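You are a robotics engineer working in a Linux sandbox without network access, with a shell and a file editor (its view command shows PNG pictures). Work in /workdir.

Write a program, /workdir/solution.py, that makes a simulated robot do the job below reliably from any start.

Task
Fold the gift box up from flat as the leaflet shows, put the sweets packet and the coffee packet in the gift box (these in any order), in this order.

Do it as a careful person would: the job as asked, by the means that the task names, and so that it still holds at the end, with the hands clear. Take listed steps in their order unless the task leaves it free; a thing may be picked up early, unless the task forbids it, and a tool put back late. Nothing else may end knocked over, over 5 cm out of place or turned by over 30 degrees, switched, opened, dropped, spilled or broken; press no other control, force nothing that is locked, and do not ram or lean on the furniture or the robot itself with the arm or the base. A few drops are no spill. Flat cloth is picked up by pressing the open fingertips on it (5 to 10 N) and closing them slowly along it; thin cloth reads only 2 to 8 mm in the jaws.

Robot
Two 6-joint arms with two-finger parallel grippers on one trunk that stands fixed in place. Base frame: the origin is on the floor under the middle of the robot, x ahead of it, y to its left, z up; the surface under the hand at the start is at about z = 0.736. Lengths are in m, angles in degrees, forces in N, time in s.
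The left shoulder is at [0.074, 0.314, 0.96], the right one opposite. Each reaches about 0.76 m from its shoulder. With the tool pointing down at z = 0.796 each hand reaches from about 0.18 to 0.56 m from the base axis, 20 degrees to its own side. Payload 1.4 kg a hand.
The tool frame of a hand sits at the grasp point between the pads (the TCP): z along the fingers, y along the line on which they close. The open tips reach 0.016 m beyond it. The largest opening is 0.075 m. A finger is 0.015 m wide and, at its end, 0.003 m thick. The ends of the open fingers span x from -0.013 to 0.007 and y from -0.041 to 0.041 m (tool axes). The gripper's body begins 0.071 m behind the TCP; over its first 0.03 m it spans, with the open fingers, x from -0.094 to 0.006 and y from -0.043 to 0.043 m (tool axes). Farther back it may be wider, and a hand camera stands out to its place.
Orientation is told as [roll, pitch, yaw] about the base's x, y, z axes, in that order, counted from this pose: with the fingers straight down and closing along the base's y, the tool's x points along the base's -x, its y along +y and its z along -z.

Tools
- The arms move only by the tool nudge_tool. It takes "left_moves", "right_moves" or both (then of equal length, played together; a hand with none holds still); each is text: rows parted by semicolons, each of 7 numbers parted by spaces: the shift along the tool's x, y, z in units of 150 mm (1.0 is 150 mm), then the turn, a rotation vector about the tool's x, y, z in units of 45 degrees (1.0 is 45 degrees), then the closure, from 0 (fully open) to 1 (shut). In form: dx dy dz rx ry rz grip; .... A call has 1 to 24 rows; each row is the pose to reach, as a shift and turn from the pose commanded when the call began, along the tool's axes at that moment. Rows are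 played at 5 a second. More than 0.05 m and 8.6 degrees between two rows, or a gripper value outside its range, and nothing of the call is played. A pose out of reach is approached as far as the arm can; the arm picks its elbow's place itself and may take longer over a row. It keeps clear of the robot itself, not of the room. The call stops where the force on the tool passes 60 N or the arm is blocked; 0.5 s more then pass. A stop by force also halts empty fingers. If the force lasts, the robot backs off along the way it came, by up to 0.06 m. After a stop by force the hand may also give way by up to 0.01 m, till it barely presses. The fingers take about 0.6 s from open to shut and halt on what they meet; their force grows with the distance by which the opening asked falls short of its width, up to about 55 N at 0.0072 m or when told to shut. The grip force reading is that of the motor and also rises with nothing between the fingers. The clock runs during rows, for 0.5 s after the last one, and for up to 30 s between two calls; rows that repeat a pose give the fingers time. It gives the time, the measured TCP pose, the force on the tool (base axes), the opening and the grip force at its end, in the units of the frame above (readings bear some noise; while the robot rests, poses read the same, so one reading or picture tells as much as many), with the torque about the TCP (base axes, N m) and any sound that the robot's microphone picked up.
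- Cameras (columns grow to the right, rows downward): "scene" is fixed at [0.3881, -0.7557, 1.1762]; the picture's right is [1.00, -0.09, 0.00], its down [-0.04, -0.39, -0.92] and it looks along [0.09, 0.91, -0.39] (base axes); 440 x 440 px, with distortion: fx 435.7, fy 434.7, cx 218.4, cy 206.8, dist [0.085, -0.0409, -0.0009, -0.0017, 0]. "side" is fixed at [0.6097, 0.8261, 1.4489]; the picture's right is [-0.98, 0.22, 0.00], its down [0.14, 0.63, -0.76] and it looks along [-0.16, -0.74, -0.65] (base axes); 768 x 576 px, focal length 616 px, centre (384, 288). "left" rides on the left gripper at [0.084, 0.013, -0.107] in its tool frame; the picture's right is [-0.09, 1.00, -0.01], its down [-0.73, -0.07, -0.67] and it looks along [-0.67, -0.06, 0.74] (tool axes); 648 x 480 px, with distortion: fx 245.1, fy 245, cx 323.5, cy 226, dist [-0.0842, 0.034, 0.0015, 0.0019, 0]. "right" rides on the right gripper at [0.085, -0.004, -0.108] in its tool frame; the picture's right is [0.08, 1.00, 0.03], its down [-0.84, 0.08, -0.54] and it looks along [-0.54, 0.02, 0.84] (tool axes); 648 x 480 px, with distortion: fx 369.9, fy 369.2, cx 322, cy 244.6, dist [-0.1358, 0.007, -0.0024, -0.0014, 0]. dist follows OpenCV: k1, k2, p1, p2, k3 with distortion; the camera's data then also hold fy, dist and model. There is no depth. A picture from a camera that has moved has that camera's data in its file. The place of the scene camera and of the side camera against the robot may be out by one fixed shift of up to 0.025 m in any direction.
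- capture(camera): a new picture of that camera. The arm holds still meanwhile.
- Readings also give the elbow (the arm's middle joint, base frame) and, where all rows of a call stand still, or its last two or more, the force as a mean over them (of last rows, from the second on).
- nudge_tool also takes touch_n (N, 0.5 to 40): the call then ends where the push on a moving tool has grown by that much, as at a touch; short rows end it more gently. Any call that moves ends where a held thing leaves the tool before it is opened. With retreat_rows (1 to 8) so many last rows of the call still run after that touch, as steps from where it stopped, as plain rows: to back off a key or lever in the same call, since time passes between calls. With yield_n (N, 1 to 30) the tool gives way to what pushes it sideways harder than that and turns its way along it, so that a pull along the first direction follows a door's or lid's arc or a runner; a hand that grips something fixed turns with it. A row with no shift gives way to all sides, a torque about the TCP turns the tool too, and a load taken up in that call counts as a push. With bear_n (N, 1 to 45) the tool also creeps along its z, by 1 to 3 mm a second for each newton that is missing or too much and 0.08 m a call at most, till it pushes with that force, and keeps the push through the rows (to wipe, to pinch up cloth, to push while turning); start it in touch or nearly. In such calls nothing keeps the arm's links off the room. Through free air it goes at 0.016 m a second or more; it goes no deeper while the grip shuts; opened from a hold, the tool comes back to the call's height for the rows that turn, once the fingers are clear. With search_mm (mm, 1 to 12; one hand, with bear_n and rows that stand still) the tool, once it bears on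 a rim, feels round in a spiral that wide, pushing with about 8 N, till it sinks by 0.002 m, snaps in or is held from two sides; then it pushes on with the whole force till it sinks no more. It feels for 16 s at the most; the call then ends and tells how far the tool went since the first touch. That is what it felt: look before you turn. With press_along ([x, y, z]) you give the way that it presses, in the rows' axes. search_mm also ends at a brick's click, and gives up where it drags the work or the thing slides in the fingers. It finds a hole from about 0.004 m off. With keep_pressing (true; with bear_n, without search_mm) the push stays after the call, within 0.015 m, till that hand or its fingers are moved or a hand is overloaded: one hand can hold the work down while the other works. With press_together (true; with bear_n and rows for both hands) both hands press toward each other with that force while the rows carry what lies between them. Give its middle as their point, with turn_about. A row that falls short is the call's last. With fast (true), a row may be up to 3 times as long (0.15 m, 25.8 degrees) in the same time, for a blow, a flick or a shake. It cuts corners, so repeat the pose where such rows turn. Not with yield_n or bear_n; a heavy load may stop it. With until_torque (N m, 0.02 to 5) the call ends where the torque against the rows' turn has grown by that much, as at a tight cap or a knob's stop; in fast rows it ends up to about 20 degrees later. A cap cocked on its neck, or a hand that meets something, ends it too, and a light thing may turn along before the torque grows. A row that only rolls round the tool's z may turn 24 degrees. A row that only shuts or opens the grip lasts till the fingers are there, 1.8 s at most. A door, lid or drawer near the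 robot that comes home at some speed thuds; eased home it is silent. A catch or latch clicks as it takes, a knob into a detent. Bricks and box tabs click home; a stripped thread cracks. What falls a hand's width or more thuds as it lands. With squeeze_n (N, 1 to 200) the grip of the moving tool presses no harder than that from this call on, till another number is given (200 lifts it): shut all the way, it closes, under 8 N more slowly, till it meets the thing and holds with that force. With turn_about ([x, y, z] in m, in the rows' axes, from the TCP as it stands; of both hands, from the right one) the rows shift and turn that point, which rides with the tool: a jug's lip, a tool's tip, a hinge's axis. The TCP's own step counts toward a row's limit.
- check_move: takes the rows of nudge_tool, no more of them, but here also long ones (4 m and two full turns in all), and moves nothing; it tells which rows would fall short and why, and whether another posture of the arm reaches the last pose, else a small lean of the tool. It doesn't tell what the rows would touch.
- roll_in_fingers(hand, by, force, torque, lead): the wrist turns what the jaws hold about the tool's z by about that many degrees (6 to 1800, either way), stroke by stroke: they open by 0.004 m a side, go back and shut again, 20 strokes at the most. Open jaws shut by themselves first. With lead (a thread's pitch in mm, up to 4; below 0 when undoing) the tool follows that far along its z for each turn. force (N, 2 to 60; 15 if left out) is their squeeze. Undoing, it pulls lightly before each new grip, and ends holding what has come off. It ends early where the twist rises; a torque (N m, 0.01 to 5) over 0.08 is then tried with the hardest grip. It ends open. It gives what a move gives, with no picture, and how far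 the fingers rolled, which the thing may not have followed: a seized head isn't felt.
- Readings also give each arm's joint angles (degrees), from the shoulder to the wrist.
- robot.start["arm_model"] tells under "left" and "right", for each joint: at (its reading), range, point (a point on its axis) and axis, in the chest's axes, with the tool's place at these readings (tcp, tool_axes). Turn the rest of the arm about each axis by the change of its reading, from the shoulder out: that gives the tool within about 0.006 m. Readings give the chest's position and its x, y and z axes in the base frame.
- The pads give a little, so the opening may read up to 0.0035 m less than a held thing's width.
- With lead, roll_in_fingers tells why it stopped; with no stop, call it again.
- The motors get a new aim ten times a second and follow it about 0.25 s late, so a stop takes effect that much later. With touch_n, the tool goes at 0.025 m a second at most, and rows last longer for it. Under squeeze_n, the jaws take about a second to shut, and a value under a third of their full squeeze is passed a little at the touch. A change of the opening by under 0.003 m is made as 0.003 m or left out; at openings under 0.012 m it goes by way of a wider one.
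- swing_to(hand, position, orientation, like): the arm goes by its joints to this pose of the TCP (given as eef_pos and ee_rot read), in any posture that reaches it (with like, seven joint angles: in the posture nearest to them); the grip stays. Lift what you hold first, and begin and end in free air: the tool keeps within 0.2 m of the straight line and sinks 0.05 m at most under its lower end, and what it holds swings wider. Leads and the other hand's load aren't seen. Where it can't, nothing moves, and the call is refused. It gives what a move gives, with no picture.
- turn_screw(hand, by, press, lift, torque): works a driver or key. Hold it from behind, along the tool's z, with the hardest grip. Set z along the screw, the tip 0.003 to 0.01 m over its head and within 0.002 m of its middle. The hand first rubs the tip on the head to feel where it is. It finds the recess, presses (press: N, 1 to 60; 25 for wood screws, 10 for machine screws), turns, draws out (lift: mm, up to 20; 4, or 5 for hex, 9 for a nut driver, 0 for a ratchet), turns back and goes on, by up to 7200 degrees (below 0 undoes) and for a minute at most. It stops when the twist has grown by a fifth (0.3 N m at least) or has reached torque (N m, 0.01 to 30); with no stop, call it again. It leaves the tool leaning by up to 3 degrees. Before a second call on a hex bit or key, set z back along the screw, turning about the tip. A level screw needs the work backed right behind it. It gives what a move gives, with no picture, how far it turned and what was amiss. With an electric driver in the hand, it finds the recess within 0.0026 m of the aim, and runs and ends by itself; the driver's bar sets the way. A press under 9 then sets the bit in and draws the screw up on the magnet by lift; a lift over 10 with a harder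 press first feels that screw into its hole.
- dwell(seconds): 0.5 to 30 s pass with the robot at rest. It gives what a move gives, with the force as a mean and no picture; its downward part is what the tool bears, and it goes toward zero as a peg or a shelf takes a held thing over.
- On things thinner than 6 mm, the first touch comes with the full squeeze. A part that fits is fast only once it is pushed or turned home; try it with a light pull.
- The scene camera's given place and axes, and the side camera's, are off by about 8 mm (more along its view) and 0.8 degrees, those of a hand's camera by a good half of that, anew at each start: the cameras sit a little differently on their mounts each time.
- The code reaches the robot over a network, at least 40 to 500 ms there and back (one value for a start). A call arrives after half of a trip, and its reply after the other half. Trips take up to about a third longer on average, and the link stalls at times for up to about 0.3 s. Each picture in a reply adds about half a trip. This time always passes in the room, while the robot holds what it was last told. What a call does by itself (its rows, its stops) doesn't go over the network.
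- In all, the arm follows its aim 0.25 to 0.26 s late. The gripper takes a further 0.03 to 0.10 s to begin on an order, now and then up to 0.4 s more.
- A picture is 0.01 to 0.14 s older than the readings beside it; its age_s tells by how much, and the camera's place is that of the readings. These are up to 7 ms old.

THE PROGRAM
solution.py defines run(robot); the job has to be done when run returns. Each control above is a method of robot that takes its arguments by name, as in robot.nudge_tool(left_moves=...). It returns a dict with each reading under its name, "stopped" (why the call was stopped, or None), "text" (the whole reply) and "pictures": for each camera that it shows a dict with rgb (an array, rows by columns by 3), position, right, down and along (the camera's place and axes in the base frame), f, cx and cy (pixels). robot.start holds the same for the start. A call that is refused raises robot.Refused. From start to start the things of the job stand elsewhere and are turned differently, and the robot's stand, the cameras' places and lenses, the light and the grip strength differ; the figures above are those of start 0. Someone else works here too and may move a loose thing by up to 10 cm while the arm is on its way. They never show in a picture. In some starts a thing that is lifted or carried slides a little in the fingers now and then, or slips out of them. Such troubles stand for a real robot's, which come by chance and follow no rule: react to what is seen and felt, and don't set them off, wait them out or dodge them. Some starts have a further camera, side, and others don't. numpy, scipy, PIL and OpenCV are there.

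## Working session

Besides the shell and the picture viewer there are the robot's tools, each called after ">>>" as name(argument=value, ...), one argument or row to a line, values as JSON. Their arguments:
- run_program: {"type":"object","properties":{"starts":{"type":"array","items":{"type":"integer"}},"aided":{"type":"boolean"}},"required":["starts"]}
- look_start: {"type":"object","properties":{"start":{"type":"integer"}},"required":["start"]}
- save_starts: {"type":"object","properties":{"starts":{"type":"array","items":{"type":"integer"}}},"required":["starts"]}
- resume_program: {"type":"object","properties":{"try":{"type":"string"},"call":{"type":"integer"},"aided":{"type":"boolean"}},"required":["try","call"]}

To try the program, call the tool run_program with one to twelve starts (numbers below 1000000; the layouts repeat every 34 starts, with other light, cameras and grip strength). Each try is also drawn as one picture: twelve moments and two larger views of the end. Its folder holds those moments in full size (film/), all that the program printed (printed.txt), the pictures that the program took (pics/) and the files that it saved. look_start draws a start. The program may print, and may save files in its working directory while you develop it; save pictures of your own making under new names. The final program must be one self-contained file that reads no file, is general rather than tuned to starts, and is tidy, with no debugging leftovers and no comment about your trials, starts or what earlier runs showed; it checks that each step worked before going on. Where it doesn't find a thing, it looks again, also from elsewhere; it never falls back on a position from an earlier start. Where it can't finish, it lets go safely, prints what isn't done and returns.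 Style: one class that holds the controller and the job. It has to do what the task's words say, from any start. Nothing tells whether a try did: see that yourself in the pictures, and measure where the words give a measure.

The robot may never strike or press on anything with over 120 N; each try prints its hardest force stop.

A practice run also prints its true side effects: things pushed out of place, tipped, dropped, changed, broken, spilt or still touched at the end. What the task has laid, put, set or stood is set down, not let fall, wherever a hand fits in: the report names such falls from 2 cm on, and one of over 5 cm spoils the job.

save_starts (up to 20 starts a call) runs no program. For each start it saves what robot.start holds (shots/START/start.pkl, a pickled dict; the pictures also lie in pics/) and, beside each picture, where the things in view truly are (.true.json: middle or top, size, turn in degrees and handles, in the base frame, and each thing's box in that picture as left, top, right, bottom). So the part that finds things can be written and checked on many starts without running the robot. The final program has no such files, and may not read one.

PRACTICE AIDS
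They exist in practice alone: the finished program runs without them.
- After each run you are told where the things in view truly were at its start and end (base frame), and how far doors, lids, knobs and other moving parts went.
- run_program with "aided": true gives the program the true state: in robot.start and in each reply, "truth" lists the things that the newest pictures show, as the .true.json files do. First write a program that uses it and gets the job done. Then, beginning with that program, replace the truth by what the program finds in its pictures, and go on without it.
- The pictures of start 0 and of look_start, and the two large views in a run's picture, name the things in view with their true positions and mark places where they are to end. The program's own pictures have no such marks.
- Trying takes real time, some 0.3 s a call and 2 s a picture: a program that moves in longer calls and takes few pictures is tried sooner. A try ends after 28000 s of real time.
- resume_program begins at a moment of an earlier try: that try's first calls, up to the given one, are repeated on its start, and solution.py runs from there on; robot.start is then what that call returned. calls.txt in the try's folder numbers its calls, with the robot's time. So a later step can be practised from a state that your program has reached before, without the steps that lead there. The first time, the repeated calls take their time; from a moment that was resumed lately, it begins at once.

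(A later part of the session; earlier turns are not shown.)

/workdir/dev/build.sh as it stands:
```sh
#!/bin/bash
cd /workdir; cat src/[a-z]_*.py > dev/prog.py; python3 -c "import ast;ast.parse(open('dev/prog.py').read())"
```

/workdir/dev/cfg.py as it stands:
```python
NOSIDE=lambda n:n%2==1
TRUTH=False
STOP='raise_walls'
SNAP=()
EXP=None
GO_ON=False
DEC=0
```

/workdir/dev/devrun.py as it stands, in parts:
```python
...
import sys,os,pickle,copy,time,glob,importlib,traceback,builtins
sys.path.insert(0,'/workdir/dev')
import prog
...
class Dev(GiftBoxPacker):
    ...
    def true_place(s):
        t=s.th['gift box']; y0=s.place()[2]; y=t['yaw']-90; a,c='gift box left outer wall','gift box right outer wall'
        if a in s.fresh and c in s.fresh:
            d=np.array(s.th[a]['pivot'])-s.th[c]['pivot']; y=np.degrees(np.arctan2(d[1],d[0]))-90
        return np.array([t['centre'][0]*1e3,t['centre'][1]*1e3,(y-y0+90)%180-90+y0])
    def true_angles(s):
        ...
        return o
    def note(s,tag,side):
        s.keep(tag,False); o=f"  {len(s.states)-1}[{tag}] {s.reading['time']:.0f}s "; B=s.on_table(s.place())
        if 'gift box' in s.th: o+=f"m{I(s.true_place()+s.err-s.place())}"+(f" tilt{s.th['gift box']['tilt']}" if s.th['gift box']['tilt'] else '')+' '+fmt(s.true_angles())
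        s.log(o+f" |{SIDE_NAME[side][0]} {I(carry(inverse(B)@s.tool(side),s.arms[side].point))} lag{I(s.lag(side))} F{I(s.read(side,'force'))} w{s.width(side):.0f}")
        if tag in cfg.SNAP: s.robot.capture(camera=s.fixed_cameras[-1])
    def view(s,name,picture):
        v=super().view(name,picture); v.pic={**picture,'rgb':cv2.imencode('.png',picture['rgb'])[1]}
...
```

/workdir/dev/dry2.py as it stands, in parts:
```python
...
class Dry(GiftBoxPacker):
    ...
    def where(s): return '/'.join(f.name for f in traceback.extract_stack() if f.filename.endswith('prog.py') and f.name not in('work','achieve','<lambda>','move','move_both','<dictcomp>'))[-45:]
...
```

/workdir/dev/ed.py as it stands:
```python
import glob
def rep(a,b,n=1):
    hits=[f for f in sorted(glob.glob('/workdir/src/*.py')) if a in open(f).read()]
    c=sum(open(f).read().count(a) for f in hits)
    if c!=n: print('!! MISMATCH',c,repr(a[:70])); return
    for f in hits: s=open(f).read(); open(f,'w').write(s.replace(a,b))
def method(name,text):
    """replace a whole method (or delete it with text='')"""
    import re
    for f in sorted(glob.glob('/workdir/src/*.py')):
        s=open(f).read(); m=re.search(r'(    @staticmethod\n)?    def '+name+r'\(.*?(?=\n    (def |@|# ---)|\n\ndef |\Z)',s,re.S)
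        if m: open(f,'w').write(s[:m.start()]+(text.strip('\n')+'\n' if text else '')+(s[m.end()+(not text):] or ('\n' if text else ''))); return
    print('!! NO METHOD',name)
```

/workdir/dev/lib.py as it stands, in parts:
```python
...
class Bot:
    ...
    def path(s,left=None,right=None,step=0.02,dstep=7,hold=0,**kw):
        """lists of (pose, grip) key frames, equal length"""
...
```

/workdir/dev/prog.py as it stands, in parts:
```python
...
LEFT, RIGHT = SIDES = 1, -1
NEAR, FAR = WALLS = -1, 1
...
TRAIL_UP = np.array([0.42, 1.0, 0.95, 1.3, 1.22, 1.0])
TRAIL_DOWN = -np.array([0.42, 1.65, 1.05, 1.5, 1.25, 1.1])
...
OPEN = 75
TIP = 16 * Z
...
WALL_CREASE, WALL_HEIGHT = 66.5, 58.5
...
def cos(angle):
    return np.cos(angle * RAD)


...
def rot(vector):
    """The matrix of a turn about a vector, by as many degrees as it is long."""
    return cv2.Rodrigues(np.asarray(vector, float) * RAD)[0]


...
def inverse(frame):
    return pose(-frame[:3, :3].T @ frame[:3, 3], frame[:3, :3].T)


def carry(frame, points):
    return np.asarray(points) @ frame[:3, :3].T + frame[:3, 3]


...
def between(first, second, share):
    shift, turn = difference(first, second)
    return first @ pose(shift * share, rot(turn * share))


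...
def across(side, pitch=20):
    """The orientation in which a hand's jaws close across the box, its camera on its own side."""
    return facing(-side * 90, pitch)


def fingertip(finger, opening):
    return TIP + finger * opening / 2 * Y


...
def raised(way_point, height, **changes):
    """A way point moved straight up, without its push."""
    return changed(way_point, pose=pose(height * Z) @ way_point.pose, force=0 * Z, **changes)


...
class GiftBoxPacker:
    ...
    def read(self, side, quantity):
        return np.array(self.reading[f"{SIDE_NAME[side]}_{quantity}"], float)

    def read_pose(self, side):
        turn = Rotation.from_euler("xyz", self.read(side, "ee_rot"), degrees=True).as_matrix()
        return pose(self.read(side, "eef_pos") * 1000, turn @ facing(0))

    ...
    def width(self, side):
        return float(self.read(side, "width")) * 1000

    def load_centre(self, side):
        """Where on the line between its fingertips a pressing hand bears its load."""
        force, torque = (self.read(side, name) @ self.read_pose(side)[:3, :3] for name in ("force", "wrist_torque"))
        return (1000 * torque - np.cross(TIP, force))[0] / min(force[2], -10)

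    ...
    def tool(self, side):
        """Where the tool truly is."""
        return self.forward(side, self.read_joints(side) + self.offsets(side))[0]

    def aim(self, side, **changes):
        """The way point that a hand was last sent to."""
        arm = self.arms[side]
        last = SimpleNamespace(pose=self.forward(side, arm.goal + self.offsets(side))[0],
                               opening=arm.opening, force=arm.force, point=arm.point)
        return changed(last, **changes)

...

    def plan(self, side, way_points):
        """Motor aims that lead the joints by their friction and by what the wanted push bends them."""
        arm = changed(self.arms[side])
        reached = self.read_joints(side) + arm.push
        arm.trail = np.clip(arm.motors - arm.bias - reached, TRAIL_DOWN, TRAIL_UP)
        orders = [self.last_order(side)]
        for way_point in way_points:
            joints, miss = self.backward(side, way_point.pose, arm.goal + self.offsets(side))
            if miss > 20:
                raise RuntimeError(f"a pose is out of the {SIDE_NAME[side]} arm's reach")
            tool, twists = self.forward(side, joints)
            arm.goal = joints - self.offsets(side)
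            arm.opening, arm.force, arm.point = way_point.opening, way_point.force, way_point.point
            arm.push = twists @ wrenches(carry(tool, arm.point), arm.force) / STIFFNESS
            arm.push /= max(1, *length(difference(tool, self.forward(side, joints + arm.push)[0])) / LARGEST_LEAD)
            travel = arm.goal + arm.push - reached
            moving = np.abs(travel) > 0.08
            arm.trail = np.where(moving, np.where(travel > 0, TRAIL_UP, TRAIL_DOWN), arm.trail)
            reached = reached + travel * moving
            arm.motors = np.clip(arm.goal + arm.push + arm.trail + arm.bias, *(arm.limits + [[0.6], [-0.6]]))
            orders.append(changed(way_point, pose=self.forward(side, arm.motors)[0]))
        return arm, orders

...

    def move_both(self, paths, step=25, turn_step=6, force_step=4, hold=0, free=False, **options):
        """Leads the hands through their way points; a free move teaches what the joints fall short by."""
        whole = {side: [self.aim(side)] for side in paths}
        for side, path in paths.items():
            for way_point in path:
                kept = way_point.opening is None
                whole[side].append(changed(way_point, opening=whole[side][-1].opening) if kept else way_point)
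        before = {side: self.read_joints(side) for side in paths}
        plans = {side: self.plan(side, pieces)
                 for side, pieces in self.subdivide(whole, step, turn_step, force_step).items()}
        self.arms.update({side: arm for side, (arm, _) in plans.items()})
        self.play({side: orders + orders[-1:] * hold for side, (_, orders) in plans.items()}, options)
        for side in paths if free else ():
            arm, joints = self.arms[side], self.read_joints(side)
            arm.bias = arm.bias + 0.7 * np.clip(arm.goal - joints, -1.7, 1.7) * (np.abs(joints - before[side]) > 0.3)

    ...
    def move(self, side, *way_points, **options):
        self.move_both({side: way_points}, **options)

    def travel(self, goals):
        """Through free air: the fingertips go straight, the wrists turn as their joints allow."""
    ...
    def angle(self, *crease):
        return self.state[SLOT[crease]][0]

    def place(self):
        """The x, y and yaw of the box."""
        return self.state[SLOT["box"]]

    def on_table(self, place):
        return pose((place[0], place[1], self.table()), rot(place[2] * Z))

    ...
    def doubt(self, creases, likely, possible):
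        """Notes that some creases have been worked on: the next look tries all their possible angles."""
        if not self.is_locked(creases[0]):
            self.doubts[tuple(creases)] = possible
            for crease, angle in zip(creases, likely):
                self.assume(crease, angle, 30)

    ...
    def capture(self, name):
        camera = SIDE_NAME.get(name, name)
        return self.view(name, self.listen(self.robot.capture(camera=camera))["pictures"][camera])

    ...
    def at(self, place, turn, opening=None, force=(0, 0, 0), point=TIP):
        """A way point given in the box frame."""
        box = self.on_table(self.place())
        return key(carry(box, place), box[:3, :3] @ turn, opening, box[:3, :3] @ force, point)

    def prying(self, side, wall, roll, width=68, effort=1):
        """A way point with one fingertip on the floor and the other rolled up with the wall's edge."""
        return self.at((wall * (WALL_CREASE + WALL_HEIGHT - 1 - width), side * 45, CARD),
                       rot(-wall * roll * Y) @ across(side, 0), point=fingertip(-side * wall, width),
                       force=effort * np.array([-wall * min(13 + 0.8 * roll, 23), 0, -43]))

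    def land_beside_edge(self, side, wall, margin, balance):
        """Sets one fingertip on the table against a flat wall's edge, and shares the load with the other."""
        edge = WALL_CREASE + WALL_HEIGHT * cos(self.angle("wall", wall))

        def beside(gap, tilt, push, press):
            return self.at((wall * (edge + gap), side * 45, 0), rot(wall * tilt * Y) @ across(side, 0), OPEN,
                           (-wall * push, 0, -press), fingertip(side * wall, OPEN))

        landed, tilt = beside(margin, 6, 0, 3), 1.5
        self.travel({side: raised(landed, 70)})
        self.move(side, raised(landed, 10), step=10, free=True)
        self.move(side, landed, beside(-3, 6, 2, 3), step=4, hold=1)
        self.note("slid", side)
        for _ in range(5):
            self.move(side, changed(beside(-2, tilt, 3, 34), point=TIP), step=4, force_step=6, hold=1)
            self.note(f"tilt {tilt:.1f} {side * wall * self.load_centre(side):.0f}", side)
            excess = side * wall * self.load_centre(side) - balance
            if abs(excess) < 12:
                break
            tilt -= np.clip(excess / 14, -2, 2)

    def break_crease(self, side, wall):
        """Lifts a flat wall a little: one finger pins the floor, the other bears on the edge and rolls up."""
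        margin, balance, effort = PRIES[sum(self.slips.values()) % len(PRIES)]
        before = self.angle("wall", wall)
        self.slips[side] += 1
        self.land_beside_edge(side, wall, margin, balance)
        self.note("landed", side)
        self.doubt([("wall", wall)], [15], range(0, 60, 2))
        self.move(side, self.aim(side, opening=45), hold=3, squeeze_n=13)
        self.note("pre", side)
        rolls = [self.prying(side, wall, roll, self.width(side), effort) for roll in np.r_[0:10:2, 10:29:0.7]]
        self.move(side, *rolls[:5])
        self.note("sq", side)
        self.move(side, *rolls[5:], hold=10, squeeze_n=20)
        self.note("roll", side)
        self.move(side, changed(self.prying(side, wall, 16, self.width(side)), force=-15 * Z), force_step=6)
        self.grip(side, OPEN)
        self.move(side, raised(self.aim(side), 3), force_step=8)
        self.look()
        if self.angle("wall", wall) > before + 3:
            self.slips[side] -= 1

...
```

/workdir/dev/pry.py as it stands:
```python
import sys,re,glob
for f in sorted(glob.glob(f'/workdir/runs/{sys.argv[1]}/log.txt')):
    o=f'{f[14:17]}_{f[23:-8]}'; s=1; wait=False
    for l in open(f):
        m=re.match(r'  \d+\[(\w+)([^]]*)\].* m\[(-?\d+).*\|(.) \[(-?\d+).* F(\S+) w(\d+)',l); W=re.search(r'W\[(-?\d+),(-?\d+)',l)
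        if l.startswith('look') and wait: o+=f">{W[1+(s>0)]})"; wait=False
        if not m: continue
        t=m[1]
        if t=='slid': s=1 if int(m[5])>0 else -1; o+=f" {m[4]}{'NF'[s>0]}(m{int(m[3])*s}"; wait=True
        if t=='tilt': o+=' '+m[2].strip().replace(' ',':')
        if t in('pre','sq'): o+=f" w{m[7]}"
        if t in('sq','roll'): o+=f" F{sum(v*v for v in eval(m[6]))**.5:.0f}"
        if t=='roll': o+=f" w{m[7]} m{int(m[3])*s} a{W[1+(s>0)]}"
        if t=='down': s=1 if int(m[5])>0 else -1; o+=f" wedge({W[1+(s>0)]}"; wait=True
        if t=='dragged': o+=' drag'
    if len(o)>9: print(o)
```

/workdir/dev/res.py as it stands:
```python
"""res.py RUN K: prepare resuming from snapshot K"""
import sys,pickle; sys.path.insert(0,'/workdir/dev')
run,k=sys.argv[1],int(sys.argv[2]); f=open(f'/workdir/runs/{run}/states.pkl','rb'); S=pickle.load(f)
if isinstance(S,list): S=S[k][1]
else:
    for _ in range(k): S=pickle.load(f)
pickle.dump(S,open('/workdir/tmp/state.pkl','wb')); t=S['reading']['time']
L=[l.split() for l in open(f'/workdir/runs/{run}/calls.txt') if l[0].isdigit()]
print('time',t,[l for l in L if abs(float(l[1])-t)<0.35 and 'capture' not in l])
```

```bash
cd /workdir && cut -c1-170 runs/083_start22/log.txt | head -120
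```

```text
resumed 59.0 59.0
cams ['scene', 'side']
== 0 raising the long walls
  1[far 47 False] 59s m[0,0,0] W[0,0] |r [-3,-92,0] lag[-2,0,0] F[6,-2,2] w75
  2[slid] 68s m[0,0,0] W[0,0] |r [126,-42,0] lag[-4,-3,1] F[9,3,4] w75
  3[tilt 1.5 -42] 71s m[0,0,0] W[0,0] |r [82,-41,-8] lag[4,-4,9] F[14,3,36] w74
  4[tilt 3.5 51] 72s m[0,0,0] W[0,0] |r [82,-44,-7] lag[4,-1,9] F[-6,-1,28] w75
  5[tilt 1.5 -44] 73s m[0,0,0] W[0,0] |r [83,-41,-6] lag[3,-4,7] F[13,2,30] w74
  6[tilt 3.5 47] 74s m[0,0,0] W[0,0] |r [81,-44,-8] lag[4,-1,10] F[-6,-2,32] w75
  7[tilt 1.5 -43] 76s m[0,0,0] W[0,0] |r [83,-41,-5] lag[3,-4,6] F[12,3,30] w74
  8[landed] 76s m[0,0,0] W[0,0] |r [83,-41,-5] lag[3,-4,6] F[12,3,30] w74
  9[pre] 77s m[-1,0,0] W[0,0] |r [81,-43,-5] lag[5,-2,6] F[2,0,26] w71
  10[sq] 80s m[-1,0,0] W[0,1] |r [29,-41,-7] lag[24,-2,12] F[10,0,32] w44
  11[roll] 89s m[-1,0,0] W[0,1] |r [30,-42,-11] lag[22,-2,15] F[6,1,25] w44
look13 98s q0.94 [370,-139,3] W[0,1] err[4,0,-1] z-1
== 12 raising the long walls
  13[far 92 False] 98s m[0,0,0] W[0,1] |r [-7,-93,-1] lag[2,1,1] F[0,0,-2] w75
  14[slid] 110s m[0,0,0] W[0,1] |r [129,-42,0] lag[-6,-4,1] F[9,1,2] w75
  15[tilt 1.5 -41] 112s m[0,0,0] W[0,1] |r [85,-41,-7] lag[1,-4,8] F[14,2,35] w74
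  16[tilt 3.5 -6] 113s m[0,0,0] W[0,1] |r [84,-44,-8] lag[1,-1,10] F[0,0,32] w74
  17[landed] 113s m[0,0,0] W[0,1] |r [84,-44,-8] lag[1,-1,10] F[0,0,32] w74
  18[pre] 115s m[0,0,0] W[0,1] |r [86,-42,-3] lag[0,-3,5] F[4,1,25] w63
  19[sq] 118s m[0,0,0] W[0,13] |r [49,-41,-5] lag[12,-3,9] F[14,1,31] w62
  20[roll] 127s m[0,0,0] W[0,34] |r [54,-39,-5] lag[7,-5,8] F[10,0,24] w54
look14 137s q0.95 [367,-138,3] W[0,9] err[3,0,-1] z-1
== 21 raising the long walls
  22[far -111 False] 137s m[0,0,0] W[0,11] L[0,0|1,0,0] R[0,0|1,0,0] |r [-6,-93,0] lag[3,1,0] F[-1,0,-3] w75
  23[slid] 150s m[0,0,0] W[0,11] L[0,0|1,0,0] R[0,0|1,0,0] |r [128,-41,0] lag[-7,-4,1] F[8,2,1] w75
  24[tilt 1.5 -42] 152s m[0,0,0] W[0,11] L[0,0|1,0,0] R[0,0|1,0,0] |r [84,-40,-7] lag[1,-5,8] F[15,2,36] w74
  25[tilt 3.5 -3] 153s m[0,0,0] W[0,11] L[0,0|1,0,0] R[0,0|1,0,0] |r [84,-43,-7] lag[1,-2,9] F[0,0,27] w75
  26[landed] 153s m[0,0,0] W[0,11] L[0,0|1,0,0] R[0,0|1,0,0] |r [84,-43,-7] lag[1,-2,9] F[0,0,27] w75
  27[pre] 154s m[0,0,0] W[0,11] L[0,0|1,0,0] R[0,0|1,0,0] |r [85,-42,-3] lag[0,-3,5] F[3,0,25] w63
  28[sq] 157s m[0,0,0] W[0,23] L[0,0|1,0,0] R[0,0|1,0,0] |r [48,-41,-5] lag[12,-4,10] F[15,1,31] w62
  29[roll] 166s m[0,0,0] W[0,46] L[0,0|1,0,0] R[0,0|1,0,0] |r [53,-39,-7] lag[8,-5,10] F[10,0,24] w53
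look15 176s q0.95 [367,-138,3] W[0,24] err[4,0,0] z-1
== 30 raising the long walls
  31[far -112 False] 176s m[0,0,0] W[0,22] L[0,0|1,0,0] R[0,0|1,0,0] |r [-6,-92,-3] lag[0,0,3] F[0,0,-4] w75
  32[down] 188s m[0,0,0] W[0,22] L[0,0|1,0,0] R[0,0|1,0,0] |r [90,-57,6] lag[-8,-4,1] F[7,1,-2] w65
  33[sq] 190s m[2,0,0] W[0,30] L[0,0|1,0,0] |r [102,-60,12] lag[-4,-1,-6] F[-1,1,5] w30
  34[up] 195s m[1,1,0] W[0,80] |r [74,-55,39] lag[-2,-5,-1] F[9,0,0] w3
  35[114] 200s m[-2,0,0] W[0,113] |r [50,-56,36] lag[2,-4,-1] F[4,1,7] w2
  36[drawn] 204s m[-7,-6,1] W[0,87] |r [64,-60,41] lag[4,0,-2] F[4,0,0] w2
look16 210s q0.96 [381,-55,0] W[0,63] err[4,0,0] z-1
== 37 raising the long walls
  38[near 7 False] 210s m[0,0,0] W[0,63] |l [12,114,1] lag[-1,1,-1] F[-6,2,-2] w75
  39[slid] 222s m[0,0,0] W[0,63] |l [-122,45,2] lag[0,0,-2] F[-6,6,5] w75
  40[tilt 1.5 -16] 224s m[1,-1,0] W[0,63] |l [-87,51,-5] lag[1,-6,5] F[-4,2,32] w74
  41[landed] 224s m[1,-1,0] W[0,63] |l [-87,51,-5] lag[1,-6,5] F[-4,2,32] w74
  42[pre] 226s m[1,-1,0] W[0,63] |l [-88,45,1] lag[2,0,0] F[-4,3,26] w65
  43[sq] 229s m[14,-1,-2] W[0,62] |l [-24,51,-3] lag[-35,-8,9] F[-12,-2,31] w44
  44[roll] 238s m[14,-1,-2] W[0,62] |l [18,57,-5] lag[-74,-16,16] F[-15,0,32] w44
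look17 246s q0.96 [389,-58,-2] W[0,62] err[5,0,0] z-1
== 45 raising the long walls
  46[near 118 False] 246s m[0,0,0] W[0,62] |r [-4,-103,0] lag[-1,-4,0] F[7,0,2] w75
  47[slid] 259s m[1,0,0] W[0,62] |r [-123,-45,1] lag[1,0,-1] F[-6,-2,4] w75
  48[tilt 1.5 -41] 262s m[4,0,1] W[0,62] |r [-87,-46,-2] lag[2,1,3] F[-7,-2,30] w75
  49[tilt 3.5 46] 263s m[4,0,1] W[0,62] |r [-89,-45,1] lag[3,0,2] F[6,3,27] w75
  50[tilt 1.5 -38] 264s m[4,0,1] W[0,62] |r [-87,-46,-2] lag[1,1,3] F[-7,0,30] w74
  51[tilt 3.5 47] 265s m[4,0,1] W[0,62] |r [-89,-45,1] lag[3,0,1] F[5,3,27] w74
  52[tilt 1.5 -30] 266s m[4,0,1] W[0,62] |r [-87,-46,-2] lag[2,1,3] F[-6,-2,30] w75
  53[landed] 266s m[4,0,1] W[0,62] |r [-87,-46,-2] lag[2,1,3] F[-6,-2,30] w75
  54[pre] 268s m[4,0,1] W[0,62] |r [-87,-47,0] lag[2,2,1] F[-1,3,28] w73
  55[sq] 271s m[9,1,1] W[1,62] |r [-20,-47,0] lag[-30,6,6] F[-12,1,31] w46
  56[roll] 280s m[9,1,2] W[1,62] |r [5,-51,-4] lag[-53,12,13] F[-15,1,29] w43
look18 290s q0.96 [392,-56,-1] W[2,62] err[4,0,0] z-1
== 57 raising the long walls
  58[near 159 False] 290s m[0,0,0] W[1,62] |r [-4,-111,0] lag[1,0,0] F[0,1,-5] w75
  59[slid] 302s m[0,0,0] W[1,62] |r [-124,-45,1] lag[2,0,-1] F[-8,-4,8] w75
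  60[tilt 1.5 -39] 305s m[2,0,1] W[1,62] |r [-89,-46,-3] lag[3,1,4] F[-7,-2,31] w75
  61[tilt 3.1 47] 306s m[2,0,1] W[0,62] |r [-90,-45,0] lag[5,0,2] F[5,2,27] w75
  62[tilt 1.1 -42] 307s m[2,0,1] W[0,62] |r [-89,-46,-2] lag[3,1,3] F[-8,-1,31] w75
  63[tilt 3.0 45] 308s m[2,0,1] W[0,62] |r [-90,-46,0] lag[4,1,2] F[4,3,28] w75
  64[tilt 1.0 -43] 309s m[2,0,1] W[1,62] |r [-89,-46,-2] lag[3,1,3] F[-9,-1,31] w75
  65[landed] 309s m[2,0,1] W[1,62] |r [-89,-46,-2] lag[3,1,3] F[-9,-1,31] w75
  66[pre] 311s m[2,0,1] W[0,62] |r [-89,-47,0] lag[3,1,1] F[-3,4,28] w74
  67[sq] 314s m[6,0,1] W[0,62] |r [-23,-48,-1] lag[-27,6,6] F[-10,1,30] w50
  68[roll] 323s m[6,0,1] W[0,62] |r [2,-51,-5] lag[-49,12,13] F[-15,1,29] w45
look19 333s q0.95 [394,-55,0] W[0,62] err[5,0,-1] z-1
== 69 raising the long walls
  70[near 201 False] 333s m[0,0,0] W[0,62] |r [1,-111,-1] lag[-2,0,1] F[0,1,-3] w75
  71[slid] 346s m[5,1,1] W[0,62] |r [-119,-45,2] lag[-3,0,-2] F[-7,-4,5] w75
  72[tilt 1.5 -40] 348s m[5,1,1] W[0,62] |r [-86,-45,-3] lag[0,0,4] F[-7,-3,30] w74
  73[tilt 3.5 52] 349s m[5,1,1] W[0,62] |r [-87,-44,1] lag[1,-1,2] F[6,3,26] w74
  74[tilt 1.5 -21] 350s m[5,1,1] W[0,62] |r [-86,-46,-3] lag[0,1,4] F[-5,-2,30] w74
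  75[tilt 2.6 47] 351s m[5,1,1] W[0,62] |r [-87,-44,1] lag[1,-1,1] F[5,3,27] w74
  76[tilt 0.6 -39] 352s m[5,1,1] W[0,62] |r [-85,-46,-3] lag[0,1,3] F[-8,0,31] w74
  77[landed] 352s m[5,1,1] W[0,62] |r [-85,-46,-3] lag[0,1,3] F[-8,0,31] w74
  78[pre] 354s m[5,1,1] W[0,62] |r [-85,-46,-1] lag[0,1,1] F[-3,4,26] w74
  79[sq] 357s m[9,2,2] W[1,62] |r [-22,-47,1] lag[-28,4,5] F[-10,2,22] w51
  80[roll] 366s m[10,2,2] W[1,62] |r [-8,-49,-4] lag[-41,8,11] F[-14,-1,23] w45
look20 375s q0.96 [403,-53,1] W[0,62] err[6,0,-1] z-1
== 81 raising the long walls
  82[near 240 False] 375s m[0,0,0] W[1,62] |r [-13,-115,-1] lag[1,3,1] F[1,2,-3] w75
  83[slid] 388s m[0,0,0] W[1,62] |r [-124,-46,1] lag[2,1,-1] F[-6,-4,6] w75
  84[tilt 1.5 -43] 390s m[3,0,1] W[0,62] |r [-89,-47,-3] lag[4,2,4] F[-7,-1,30] w75
  85[tilt 3.5 49] 392s m[3,0,1] W[0,62] |r [-90,-45,0] lag[5,0,2] F[6,3,26] w75
  86[tilt 1.5 -43] 393s m[3,0,1] W[1,62] |r [-89,-47,-3] lag[3,2,4] F[-9,0,30] w75
  87[tilt 3.5 46] 394s m[3,0,1] W[0,62] |r [-90,-46,0] lag[4,1,2] F[4,3,27] w75
  88[tilt 1.5 -40] 395s m[3,0,1] W[0,62] |r [-89,-47,-3] lag[3,2,4] F[-9,0,31] w75
  89[landed] 395s m[3,0,1] W[0,62] |r [-89,-47,-3] lag[3,2,4] F[-9,0,31] w75
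  90[pre] 397s m[3,0,1] W[0,62] |r [-88,-46,0] lag[3,1,1] F[-4,3,28] w74
  91[sq] 400s m[7,1,1] W[0,62] |r [-26,-49,-1] lag[-24,6,6] F[-12,0,30] w53
  92[roll] 409s m[7,1,1] W[0,62] |r [-6,-51,-5] lag[-43,9,12] F[-15,0,29] w44
look21 419s q0.95 [407,-52,2] W[1,62] err[5,0,-1] z-1
== 93 raising the long walls
  94[near 282 False] 419s m[0,0,0] W[0,62] |r [-5,-112,1] lag[-3,1,-1] F[-1,1,-3] w75
  95[slid] 431s m[2,1,0] W[0,62] |r [-122,-47,1] lag[0,1,-1] F[-6,-3,7] w75
  96[tilt 1.5 -39] 433s m[2,1,0] W[0,62] |r [-90,-47,-3] lag[4,2,4] F[-8,-1,31] w74
  97[tilt 3.5 47] 434s m[2,1,0] W[0,62] |r [-90,-46,0] lag[5,1,2] F[5,2,27] w74
  98[tilt 1.5 -42] 436s m[2,1,0] W[0,62] |r [-89,-47,-3] lag[4,3,4] F[-9,-1,31] w74
  99[tilt 3.5 49] 437s m[2,1,0] W[0,62] |r [-90,-47,0] lag[5,2,3] F[6,3,26] w74
  100[tilt 1.5 -42] 438s m[2,1,0] W[0,62] |r [-89,-47,-3] lag[4,3,4] F[-9,-2,31] w74
  101[landed] 438s m[2,1,0] W[0,62] |r [-89,-47,-3] lag[4,3,4] F[-9,-2,31] w74
  102[pre] 440s m[2,1,0] W[0,62] |r [-90,-47,-1] lag[4,3,2] F[-2,3,28] w74
  103[sq] 443s m[5,1,1] W[0,62] |r [-24,-49,-1] lag[-27,5,6] F[-11,0,32] w46
  104[roll] 452s m[5,1,1] W[0,62] |r [-8,-52,-5] lag[-42,10,12] F[-16,0,29] w45
look22 462s q0.94 [411,-51,3] W[1,62] err[6,0,-1] z-1
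== 105 raising the long walls
  106[near 325 False] 462s m[0,0,0] W[0,62] |r [-6,-111,-1] lag[-3,0,1] F[0,0,-3] w75
  107[slid] 474s m[2,1,0] W[0,62] |r [-123,-46,1] lag[1,1,-1] F[-8,-4,6] w75
```

```bash
cd /workdir && cat > tmp/e.py <<'EOF'
import sys; sys.path.insert(0,'/workdir/dev')
from ed import *
rep("def plan(self, side, way_points):","def plan(self, side, way_points, resting):")
rep("arm.trail = np.where(moving, np.where(travel > 0, TRAIL_UP, TRAIL_DOWN), arm.trail)","arm.trail = np.where(moving, np.where(travel > 0, TRAIL_UP, TRAIL_DOWN), arm.trail) * (not resting)")
rep("hold=0, free=False, **options):","hold=0, free=False, resting=False, **options):")
rep("self.plan(side, pieces)","self.plan(side, pieces, resting)")
method('load_centre','')
method('land_beside_edge','''
    def land_beside_edge(self, side, wall, margin, balance):
        """Sets one fingertip on the table against a flat wall's edge, and shares the load with the other."""
        edge = WALL_CREASE + WALL_HEIGHT * cos(self.angle("wall", wall))

        def beside(gap, tilt, push, press):
            return self.at((wall * (edge + gap), side * 45, 0), rot(wall * tilt * Y) @ across(side, 0), OPEN,
                           (-wall * push, 0, -press), fingertip(side * wall, OPEN))

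        landed = beside(margin, 6, 0, 3)
        self.travel({side: raised(landed, 70)})
        self.move(side, raised(landed, 10), step=10, free=True)
        self.move(side, landed, beside(-3, 6, 2, 3), step=4, hold=1)
        self.note("slid", side)
        self.move(side, beside(-1, 1, 0, 32), step=4, force_step=6, hold=1)
        self.note("tilt", side)
        self.move(side, self.aim(side, pose=self.tool(side), point=TIP + side * wall * balance * Y), resting=True)
        self.note("tilt", side)
''')
rep('''        self.note("landed", side)
        self.doubt([("wall", wall)], [15]''','''        self.doubt([("wall", wall)], [15]''')
rep("self.aim(side, opening=45), hold=3, squeeze_n=13)","self.aim(side, opening=56), hold=3, squeeze_n=13)")
rep("rot(-wall * roll * Y) @ across(side, 0), point=fingertip(-side * wall, width),","rot(-wall * roll * Y) @ across(side, 0), 45, point=fingertip(-side * wall, width),")
EOF
python3 tmp/e.py; dev/build.sh
python3 - <<'EOF'
s=open('/workdir/dev/devrun.py').read()
s=s.replace("""    def note(s,tag,side):
""","""    def note(s,tag,side):
        if tag in('tilt','pre'):
            force,torque=(s.read(side,n)@s.read_pose(side)[:3,:3] for n in('force','wrist_torque'))
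            wall=np.sign(carry(inverse(s.on_table(s.place()))@s.tool(side),TIP)[0])
            tag+=f" c{side*wall*(1000*torque-np.cross(TIP,force))[0]/min(force[2],-10):.0f}"
""").replace("""w{s.width(side):.0f}")""","""w{s.width(side):.0f} g{s.read(side,'grasp_force'):.0f}")""")
open('/workdir/dev/devrun.py','w').write(s)
s=open('/workdir/dev/pry.py').read()
s=s.replace("if t=='tilt':","if t in('tilt','pre'):")
open('/workdir/dev/pry.py','w').write(s)
EOF
grep -n "plan(" dev/*.py | grep -v prog.py; python3 dev/res.py 066_start22 4
```

```text
dev/dry2.py:41:    def plan(s,h,wps):
dev/dry2.py:42:        arm,o=super().plan(h,wps); d=length(np.concatenate(difference(s.forward(h,arm.goal)[0],wps[-1].pose)))
time 59.0 [['45', '59.0', 's', 'nudge_tool']]
```

```bash
cd /workdir && sed -i 's/def plan(s,h,wps):/def plan(s,h,wps,*a):/; s/super().plan(h,wps)/super().plan(h,wps,*a)/' dev/dry2.py; cat solution.py
```

```text
import sys; sys.path.insert(0,'/workdir/dev')
from devrun import Dev
def run(robot):
    Dev(robot).work()
```

>>> resume_program(
  try="066_start22",
  call=45,
  aided=true,
)

```text
start 22: the program ran to its end; ended at 671 s after 304 calls; force stops 0; side effects: none; picture: runs/084_start22/film.png
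truly, at the start (base frame, m): gift box middle [0.367, -0.139, 0.747], turned -86.0 degrees; sweets packet middle [0.348, 0.305, 0.76], turned -14.0 degrees; gift box inside top [0.371, -0.139, 0.748], turned -86.0 degrees; coffee packet middle [0.245, -0.373, 0.762], turned -18.0 degrees; gift box right front ear middle [0.282, -0.28, 0.747], turned to 0.0 degrees (shut 90.0, open 0.0); gift box left front ear middle [0.263, -0.011, 0.747], turned to 0.0 degrees (shut 90.0, open 0.0); gift box right outer wall middle [0.376, -0.276, 0.747], turned to 0.0 degrees (shut 90.0, open 0.0); gift box left wall top middle [0.355, 0.031, 0.747], turned to 0.0 degrees (shut 90.0, open 0.0); gift box left inner wall middle [0.353, 0.062, 0.747], turned to 0.0 degrees (shut 90.0, open 0.0); gift box right wall top middle [0.378, -0.308, 0.747], turned to 0.0 degrees (shut 90.0, open 0.0); gift box left outer wall middle [0.357, -0.002, 0.747], turned to 0.0 degrees (shut 90.0, open 0.0); gift box front wall middle [0.271, -0.145, 0.747], turned to 0.0 degrees (shut 90.0, open 0.0); gift box right inner wall middle [0.38, -0.34, 0.747], turned to 0.0 degrees (shut 90.0, open 0.0); gift box right back ear middle [0.47, -0.267, 0.747], turned to 0.0 degrees (shut 90.0, open 0.0); gift box left back ear middle [0.452, 0.002, 0.747], turned to 0.0 degrees (shut 90.0, open 0.0); gift box back wall middle [0.462, -0.132, 0.747], turned to 0.0 degrees (shut 90.0, open 0.0)
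truly, at the end (base frame, m): gift box middle [0.398, -0.042, 0.747], turned -97.0 degrees; sweets packet middle [0.385, 0.37, 0.76], turned 2.0 degrees; gift box inside top [0.402, -0.043, 0.748], turned -97.0 degrees; coffee packet middle [0.245, -0.373, 0.762], turned -18.0 degrees; gift box right back ear middle [0.46, -0.186, 0.772], turned to 0.9 degrees (shut 90.0, open 0.0); gift box left inner wall middle [0.423, 0.158, 0.747], turned to 0.0 degrees (shut 90.0, open 0.0); gift box left wall top middle [0.419, 0.126, 0.747], turned to 0.1 degrees (shut 90.0, open 0.0); gift box right inner wall middle [0.373, -0.242, 0.747], turned to 0.0 degrees (shut 90.0, open 0.0); gift box left back ear middle [0.494, 0.081, 0.771], turned to -0.0 degrees (shut 90.0, open 0.0); gift box right wall top middle [0.377, -0.211, 0.747], turned to -0.0 degrees (shut 90.0, open 0.0); gift box left outer wall middle [0.415, 0.094, 0.747], turned to 0.1 degrees (shut 90.0, open 0.0); gift box right outer wall middle [0.381, -0.179, 0.747], turned to -0.0 degrees (shut 90.0, open 0.0); gift box left front ear middle [0.321, 0.103, 0.747], turned to 0.1 degrees (shut 90.0, open 0.0); gift box right front ear middle [0.288, -0.164, 0.747], turned to 0.1 degrees (shut 90.0, open 0.0); gift box back wall middle [0.478, -0.052, 0.773], turned to 61.5 degrees (shut 90.0, open 0.0); gift box front wall middle [0.303, -0.03, 0.747], turned to 0.0 degrees (shut 90.0, open 0.0)
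truly, parts that move: gift box right front ear turns from 90 (shut) to 0 (open) degrees: 0 at the start, 0 to 0.1 on the way, 0.1 at the end; gift box left front ear turns from 90 (shut) to 0 (open) degrees: 0 at the start, 0 to 0.1 on the way, 0.1 at the end; gift box right outer wall turns from 90 (shut) to 0 (open) degrees: 0 at the start, 0 to 2.6 on the way, -0 at the end; gift box left wall top turns from 90 (shut) to 0 (open) degrees: 0 at the start, 0 to 0.1 on the way, 0.1 at the end; gift box left inner wall turns from 90 (shut) to 0 (open) degrees: 0 at the start, 0 to 0 on the way, 0 at the end; gift box right wall top turns from 90 (shut) to 0 (open) degrees: 0 at the start, 0 to 0 on the way, -0 at the end; gift box left outer wall turns from 90 (shut) to 0 (open) degrees: 0 at the start, 0 to 2.3 on the way, 0.1 at the end; gift box front wall turns from 90 (shut) to 0 (open) degrees: 0 at the start, 0 to 0.8 on the way, 0 at the end
```

```bash
cd /workdir && python3 dev/pry.py '084*' | sed 's/) /)\n/g'; cut -c1-170 runs/084_start22/log.txt | sed -n '1,12p;40,70p'
```

```text
084_22 rF(m0 c-39 c-30 c-11 w69 w68 F35 F24 w46 m-5 a3>5)
rF(m0 c-39 c-33 c-34 w70 w69 F34 F25 w54 m0 a39>11)
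rF(m0 c-40 c-31 c-27 w71 w69 F35 F25 w52 m0 a48>25)
wedge(24 w31 F3>63)
rN(m0 c-40 c-38 c-39 w74 w47 F25 F26 w45 m-3 a0>1)
rN(m0 c-40 c-39 c-25 w73 w44 F34 F33 w43 m-4 a0>1)
rN(m0 c-41 c-31 c-24 w73 w60 F34 F32 w43 m-5 a0>1)
rN(m-2 c0 c-5 c-33 w73 w52 F34 F32 w43 m-8 a0>1)
lN(m-5 c29 c8 c-14 w66 w44 F29 F30 w44 m-16 a1>2)
rN(m0 c-2 c-7 c-30 w73 w46 F32 F33 w44 m-11 a1>1)
rN(m0 c-29 c-27 c-28 w74 w45 F34 F33 w45 m-6 a0>1)
rN(m-5 c-3 c-11 c-37 w73 w45 F33 F32 w44 m-10 a0>1)
rN(m-3 c-4 c-12 c-34 w74 w47 F25 F28 w43 m-10 a0>0)
rN(m-2 c-29 c-32 c-43 w74 w46 F32 F33 w45 m-8 a0>1)
rN(m0 c-41 c-37 c-36 w74 w52 F32 F33 w44 m-3 a0>0)
drag drag
resumed 59.0 59.0
cams ['scene', 'side']
== 0 raising the long walls
  1[far 47 False] 59s m[0,0,0] W[0,0] |r [-3,-92,0] lag[-2,0,0] F[6,-2,2] w75 g0
  2[slid] 68s m[0,0,0] W[0,0] |r [127,-42,0] lag[-5,-4,0] F[9,2,4] w75 g0
  3[tilt c-39] 70s m[0,0,0] W[0,0] |r [121,-41,-10] lag[4,-4,8] F[13,4,35] w74 g0
  4[tilt c-30] 71s m[0,0,0] W[0,0] |r [79,-42,-7] lag[-1,1,0] F[0,0,32] w75 g0
  5[pre c-11] 73s m[0,0,0] W[0,0] |r [77,-41,-7] lag[1,0,0] F[5,-1,32] w69 g8
  6[sq] 75s m[0,0,0] W[0,12] |r [44,-41,-5] lag[11,-3,10] F[15,1,32] w68 g13
  7[roll] 84s m[-5,0,0] W[0,3] |r [45,-38,-8] lag[10,-6,11] F[8,1,23] w46 g0
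look13 93s q0.94 [367,-138,3] W[0,5] err[4,0,0] z-1
== 8 raising the long walls
  33[slid] 216s m[0,0,0] W[0,63] R[0,1] |r [-124,-46,1] lag[2,0,-1] F[-8,-3,8] w75 g1
  34[tilt c-40] 218s m[0,0,0] W[0,63] R[0,1] |r [-128,-47,-2] lag[4,2,3] F[-8,-1,29] w74 g0
  35[tilt c-38] 219s m[0,0,0] W[0,63] R[0,1] |r [-87,-47,-3] lag[3,1,1] F[-2,-2,30] w75 g0
  36[pre c-39] 221s m[0,0,0] W[0,63] R[0,1] |r [-85,-46,-2] lag[1,-1,0] F[-4,-2,29] w74 g11
  37[sq] 224s m[3,0,0] W[0,63] R[0,1] |r [-24,-48,1] lag[-26,5,5] F[-9,3,23] w47 g0
  38[roll] 233s m[3,0,0] W[0,63] R[0,1] |r [-10,-50,-4] lag[-38,9,11] F[-13,-1,23] w45 g0
look17 242s q0.96 [385,-57,0] W[1,63] err[4,0,-1] z-1
== 39 raising the long walls
  40[near 119 False] 242s m[0,0,0] W[0,63] R[0,1] |r [-4,-110,0] lag[1,0,0] F[0,0,-3] w75 g0
  41[slid] 255s m[0,0,0] W[0,63] R[0,1] |r [-127,-46,1] lag[5,1,-1] F[-6,-4,7] w75 g0
  42[tilt c-40] 257s m[0,0,0] W[0,63] R[0,1] |r [-129,-48,-2] lag[5,2,3] F[-9,-1,30] w74 g0
  43[tilt c-39] 258s m[0,0,0] W[0,63] R[0,1] |r [-83,-46,-2] lag[2,-1,0] F[-5,-3,31] w75 g0
  44[pre c-25] 260s m[0,0,0] W[0,63] R[0,1] |r [-82,-47,-2] lag[1,0,1] F[-4,-2,31] w73 g8
  45[sq] 263s m[4,0,1] W[0,62] R[0,1] |r [-22,-48,0] lag[-28,6,6] F[-12,1,32] w44 g0
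  46[roll] 272s m[4,0,1] W[0,62] R[0,1] |r [-2,-52,-4] lag[-47,11,12] F[-15,0,29] w43 g0
look18 282s q0.96 [385,-56,0] W[1,63] err[4,0,0] z-1
== 47 raising the long walls
  48[near 163 False] 282s m[0,0,0] W[0,62] R[0,1] |r [-1,-113,-2] lag[1,2,2] F[0,0,-4] w75 g0
  49[slid] 295s m[0,0,0] W[0,62] R[0,1] |r [-126,-46,1] lag[4,1,-1] F[-7,-2,6] w75 g0
  50[tilt c-41] 297s m[0,0,0] W[0,62] R[0,1] |r [-128,-47,-3] lag[4,2,3] F[-10,0,30] w74 g0
  51[tilt c-31] 298s m[0,0,0] W[0,62] R[0,1] |r [-101,-48,-3] lag[2,0,0] F[-3,0,29] w75 g0
  52[pre c-24] 299s m[0,0,0] W[0,62] R[0,1] |r [-99,-46,-3] lag[0,-1,0] F[-5,-2,31] w73 g9
  53[sq] 302s m[4,0,1] W[0,62] R[0,1] |r [-33,-50,-1] lag[-18,7,6] F[-14,1,31] w60 g0
  54[roll] 311s m[5,0,1] W[0,62] R[0,1] |r [0,-52,-4] lag[-49,12,13] F[-16,0,28] w43 g0
look19 320s q0.95 [387,-55,1] W[1,62] err[5,0,0] z-1
== 55 raising the long walls
  56[near 208 False] 320s m[0,0,0] W[0,62] R[0,1] |r [-3,-112,-1] lag[1,1,1] F[0,1,-4] w75 g0
  57[slid] 334s m[2,0,1] W[0,62] R[0,1] |r [-121,-46,1] lag[-1,1,-1] F[-6,-4,6] w75 g0
  58[tilt c0] 336s m[3,0,1] W[0,62] R[0,1] |r [-124,-46,-1] lag[0,1,1] F[-4,-1,28] w75 g0
  59[tilt c-5] 337s m[3,0,1] W[0,62] R[0,1] |r [-74,-48,-3] lag[4,2,3] F[0,1,31] w75 g0
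  60[pre c-33] 338s m[3,0,1] W[0,62] R[0,1] |r [-71,-45,1] lag[1,-1,-1] F[-2,1,24] w73 g9
```

```bash
cd /workdir && cat dev/exp.py | head -40; cat dev/pp.py; python3 dev/res.py 084_start22 32; sed -n 28,33p runs/084_start22/log.txt | cut -c1-150
```

```text
from prog import *
import cfg
def pry(s,side,wall,S=13,F=13,F0=4,top=29,tilt=2,p2=44,y=45,tag='',S2=None,dr=2,stop=15.2,p1=34,c0=-8,Fp=2):
    A=lambda:s.true_angles()['wall',wall]
    C=lambda:side*wall*s.load_centre(side)
    base=across(side,0)
    def be(gap, lean, push, press, opening=OPEN):
        return s.at((wall * (125 + gap), side * y, 0), rot(wall * lean * Y) @ base, opening, (-wall * push, 0, -press), fingertip(side * wall, opening))
    landed=be(6,6,0,3)
    s.travel({side: raised(landed, 30)})
    s.move(side, raised(landed,10), step=10, free=True)
    s.move(side, landed, be(-3,6,2.5,3), step=4, hold=1)
    m=s.true_place()+s.err-s.place()
    o=f'{SIDE_NAME[side][0]}{wall} {tag}: m{m[0]:.0f} a{A():.1f}'
    for _ in range(4):
        s.move(side, changed(be(-2, tilt, Fp, p1), point=TIP), step=4, force_step=6,hold=1); o+=f' t{tilt:.1f}c{C():.0f}'
        if abs(C()-c0)<12: break
        tilt-=np.clip((C()-c0)/14,-2,2)
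    s.move(side, s.aim(side,opening=45,force=be(0,0,F0,p1).force), hold=3, squeeze_n=S); w=s.width(side)
    o+=f" m{(s.true_place()+s.err-s.place())[0]:.0f} w{w:.0f}c{C():.0f}g{s.read(side,'grasp_force'):.0f} |"
    rolls = [s.at((wall*(124-w),side*y,CARD),rot(-wall*roll*Y)@base,45,force=(-wall*F,0,-p2),point=fingertip(-side*wall,w)) for roll in np.arange(0, top+.1, dr)]
    for i in range(len(rolls)):
        s.move(side,rolls[i],**({'squeeze_n':S2} if S2 and i>0 else {}))
        if i%2==0 or i>4: o+=f" {s.width(side):.0f}:{A():.1f}:g{s.read(side,'grasp_force'):.0f}"
        if s.width(side)<50 or A()>stop: break
    s.move(side,raised(rolls[i//2], 0), turn_step=5)
    s.move(side,raised(s.aim(side), 3), force_step=8)
    s.grip(side, OPEN,squeeze_n=200); s.rise(side,35)
    s.state[SLOT['box']]=s.true_place()+s.err
    s.log(o+f" rest{A():.1f}")
def variants(s):
    side,wall=LEFT,NEAR
    s.stand_aside(-side)
    for v in cfg.V:
        if v=='swap': side=-side; s.stand_aside(-side); continue
        pry(s,side,wall,tag=v,**eval(f'dict({v})'))
"""pp.py COLS RUN:n RUN:n ... montage of pics"""
import sys,cv2,glob,numpy as np
n=int(sys.argv[1]); T=[]
for a in sys.argv[2:]:
    run,k=a.split(':')
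    for j in k.split(','):
        f=glob.glob(f'/workdir/runs/{run}/pics/{int(j):03d}_*.png')[0]; im=cv2.resize(cv2.imread(f),(1600//n,1200//n),interpolation=cv2.INTER_AREA); cv2.putText(im,f.split('/')[-1],(4,16),0,0.55,(0,255,255),2); T.append(im)
T+=[T[0]*0]*(-len(T)%n); cv2.imwrite('/workdir/tmp/m.png',np.vstack([np.hstack(T[i:i+n]) for i in range(0,len(T),n)]))
time 203.5 [['114', '203.5', 's', 'nudge_tool']]
  23[roll] 160s m[0,0,0] W[0,48] L[0,0|1,0,0] R[0,1|1,0,0] |r [51,-38,-5] lag[3,-6,8] F[10,0,23] w52 g16
look15 170s q0.94 [365,-138,3] W[0,25] err[3,0,0] z-1
== 24 raising the long walls
  25[far -158 False] 170s m[0,0,0] W[0,24] R[0,1] |r [-7,-93,-3] lag[2,2,3] F[0,1,-4] w75 g0
  26[down] 182s m[0,0,0] W[0,24] R[0,1] |r [89,-56,6] lag[-8,-4,2] F[7,0,-1] w64 g0
  27[sq] 184s m[1,-1,0] W[0,30] R[0,1] |r [100,-59,12] lag[-3,-1,-5] F[0,0,3] w31 g5
```

```bash
cd /workdir && cat > dev/exp.py <<'EOF'
from prog import *
import cfg
def detail(s):
    side,wall=RIGHT,NEAR
    A=lambda:s.true_angles()['wall',wall]
    def say(tag):
        T=inverse(s.on_table(s.place()))@s.tool(side); w=s.width(side)
        force,torque=(s.read(side,n)@s.read_pose(side)[:3,:3] for n in('force','wrist_torque'))
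        c=side*wall*(1000*torque-np.cross(TIP,force))[0]/min(force[2],-10)
        o,i=carry(T,fingertip(side*wall,w)),carry(T,fingertip(-side*wall,w))
        s.log(f"{tag}: a{A():.1f} m{(s.true_place()+s.err-s.place())[0]:.0f} w{w:.1f} g{s.read(side,'grasp_force'):.0f} c{c:.0f} F{np.round(s.read(side,'force'))} out({o[0]:.1f},{o[2]:.1f}) in({i[0]:.1f},{i[2]:.1f})")
    def be(gap, tilt, push, press):
        return s.at((wall * (125 + gap), side * 45, 0), rot(wall * tilt * Y) @ across(side,0), OPEN, (-wall * push, 0, -press), fingertip(side * wall, OPEN))
    s.travel({LEFT:s.at((-105,130,12),rot(-35*X)@across(LEFT,20),OPEN)})
    landed=be(6,6,0,3)
    s.travel({side: raised(landed, 70)})
    s.move(side, raised(landed,10), step=10, free=True)
    s.move(side, landed, step=4, hold=1); say('landed'); s.robot.capture(camera='left')
    s.move(side, be(-3,6,2,3), step=4, hold=1); say('slid'); s.robot.capture(camera='left')
    s.move(side, be(-1, 1, 0, 32), step=4, force_step=6, hold=1); say('tilt'); s.robot.capture(camera='left')
    s.move(side, s.aim(side, pose=s.tool(side), point=TIP + side * wall * -6 * Y), resting=True); say('rest')
    s.move(side, s.aim(side, opening=56), hold=3, squeeze_n=13); say('pre'); s.robot.capture(camera='left')
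    s.move(side, s.aim(side), hold=3,resting=True); say('pre2')
    w=s.width(side); a=s.aim(side); b=s.prying(side,wall,0,w,0.8)
    for sh in (.25,.5,.75,1):
        s.move(side,SimpleNamespace(pose=between(a.pose,b.pose,sh),**{n:(1-sh)*getattr(a,n)+sh*getattr(b,n) for n in('opening','force','point')})); say(f'sh{sh}')
    s.robot.capture(camera='left')
    for r in (1,2,4,6,8,10):
        s.move(side,s.prying(side,wall,r,w,0.8)); say(f'r{r}')
        if s.width(side)<55: break
    s.robot.capture(camera='left')
EOF
sed -i "s/^EXP=.*/EXP='detail'/" dev/cfg.py
```

```text
(no output)
```

>>> resume_program(
  try="084_start22",
  call=114,
  aided=true,
)

```text
start 22: the program ran to its end; ended at 232 s after 22 calls; force stops 0; side effects: giftbox is still touched; giftbox front is still touched; picture: runs/085_start22/film.png
truly, at the start (base frame, m): gift box middle [0.367, -0.139, 0.747], turned -86.0 degrees; sweets packet middle [0.348, 0.305, 0.76], turned -14.0 degrees; gift box inside top [0.371, -0.139, 0.748], turned -86.0 degrees; coffee packet middle [0.245, -0.373, 0.762], turned -18.0 degrees; gift box right front ear middle [0.282, -0.28, 0.747], turned to 0.0 degrees (shut 90.0, open 0.0); gift box left front ear middle [0.263, -0.011, 0.747], turned to 0.0 degrees (shut 90.0, open 0.0); gift box right outer wall middle [0.376, -0.276, 0.747], turned to 0.0 degrees (shut 90.0, open 0.0); gift box left wall top middle [0.355, 0.031, 0.747], turned to 0.0 degrees (shut 90.0, open 0.0); gift box left inner wall middle [0.353, 0.062, 0.747], turned to 0.0 degrees (shut 90.0, open 0.0); gift box right wall top middle [0.378, -0.308, 0.747], turned to 0.0 degrees (shut 90.0, open 0.0); gift box left outer wall middle [0.357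, -0.002, 0.747], turned to 0.0 degrees (shut 90.0, open 0.0); gift box front wall middle [0.271, -0.145, 0.747], turned to 0.0 degrees (shut 90.0, open 0.0); gift box right inner wall middle [0.38, -0.34, 0.747], turned to 0.0 degrees (shut 90.0, open 0.0); gift box right back ear middle [0.47, -0.267, 0.747], turned to 0.0 degrees (shut 90.0, open 0.0); gift box left back ear middle [0.452, 0.002, 0.747], turned to 0.0 degrees (shut 90.0, open 0.0); gift box back wall middle [0.462, -0.132, 0.747], turned to 0.0 degrees (shut 90.0, open 0.0)
truly, at the end (base frame, m): gift box middle [0.382, -0.058, 0.747], turned -89.0 degrees; sweets packet middle [0.385, 0.37, 0.76], turned 2.0 degrees; gift box inside top [0.386, -0.058, 0.748], turned -89.0 degrees; coffee packet middle [0.245, -0.373, 0.762], turned -18.0 degrees; gift box left front ear middle [0.286, 0.076, 0.747], turned to -0.0 degrees (shut 90.0, open 0.0); gift box front wall middle [0.286, -0.059, 0.747], turned to 0.3 degrees (shut 90.0, open 0.0); gift box right front ear middle [0.289, -0.194, 0.747], turned to 0.1 degrees (shut 90.0, open 0.0); gift box left outer wall middle [0.38, 0.08, 0.747], turned to 0.1 degrees (shut 90.0, open 0.0); gift box left wall top middle [0.38, 0.112, 0.747], turned to 0.0 degrees (shut 90.0, open 0.0); gift box right outer wall middle [0.384, -0.195, 0.747], turned to 0.0 degrees (shut 90.0, open 0.0); gift box left inner wall middle [0.379, 0.144, 0.747], turned to 0.0 degrees (shut 90.0, open 0.0); gift box right wall top middle [0.384, -0.228, 0.747], turned to 0.0 degrees (shut 90.0, open 0.0); gift box back wall middle [0.462, -0.057, 0.773], turned to 62.6 degrees (shut 90.0, open 0.0); gift box right inner wall middle [0.384, -0.26, 0.747], turned to 0.0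 degrees (shut 90.0, open 0.0); gift box right back ear middle [0.462, -0.192, 0.772], turned to 1.2 degrees (shut 90.0, open 0.0); gift box left back ear middle [0.459, 0.078, 0.772], turned to -0.0 degrees (shut 90.0, open 0.0)
truly, parts that move: gift box right front ear turns from 90 (shut) to 0 (open) degrees: 0 at the start, 0 to 0.1 on the way, 0.1 at the end; gift box left front ear turns from 90 (shut) to 0 (open) degrees: 0 at the start, 0 to 0 on the way, -0 at the end; gift box right outer wall turns from 90 (shut) to 0 (open) degrees: 0 at the start, 0 to 2.6 on the way, 0 at the end; gift box left wall top turns from 90 (shut) to 0 (open) degrees: 0 at the start, 0 to 0 on the way, 0 at the end; gift box left inner wall turns from 90 (shut) to 0 (open) degrees: 0 at the start, 0 to 0 on the way, 0 at the end; gift box right wall top turns from 90 (shut) to 0 (open) degrees: 0 at the start, 0 to 0 on the way, 0 at the end; gift box left outer wall turns from 90 (shut) to 0 (open) degrees: 0 at the start, 0 to 2.3 on the way, 0.1 at the end; gift box front wall turns from 90 (shut) to 0 (open) degrees: 0 at the start, 0 to 4.7 on the way, 0.3 at the end
```

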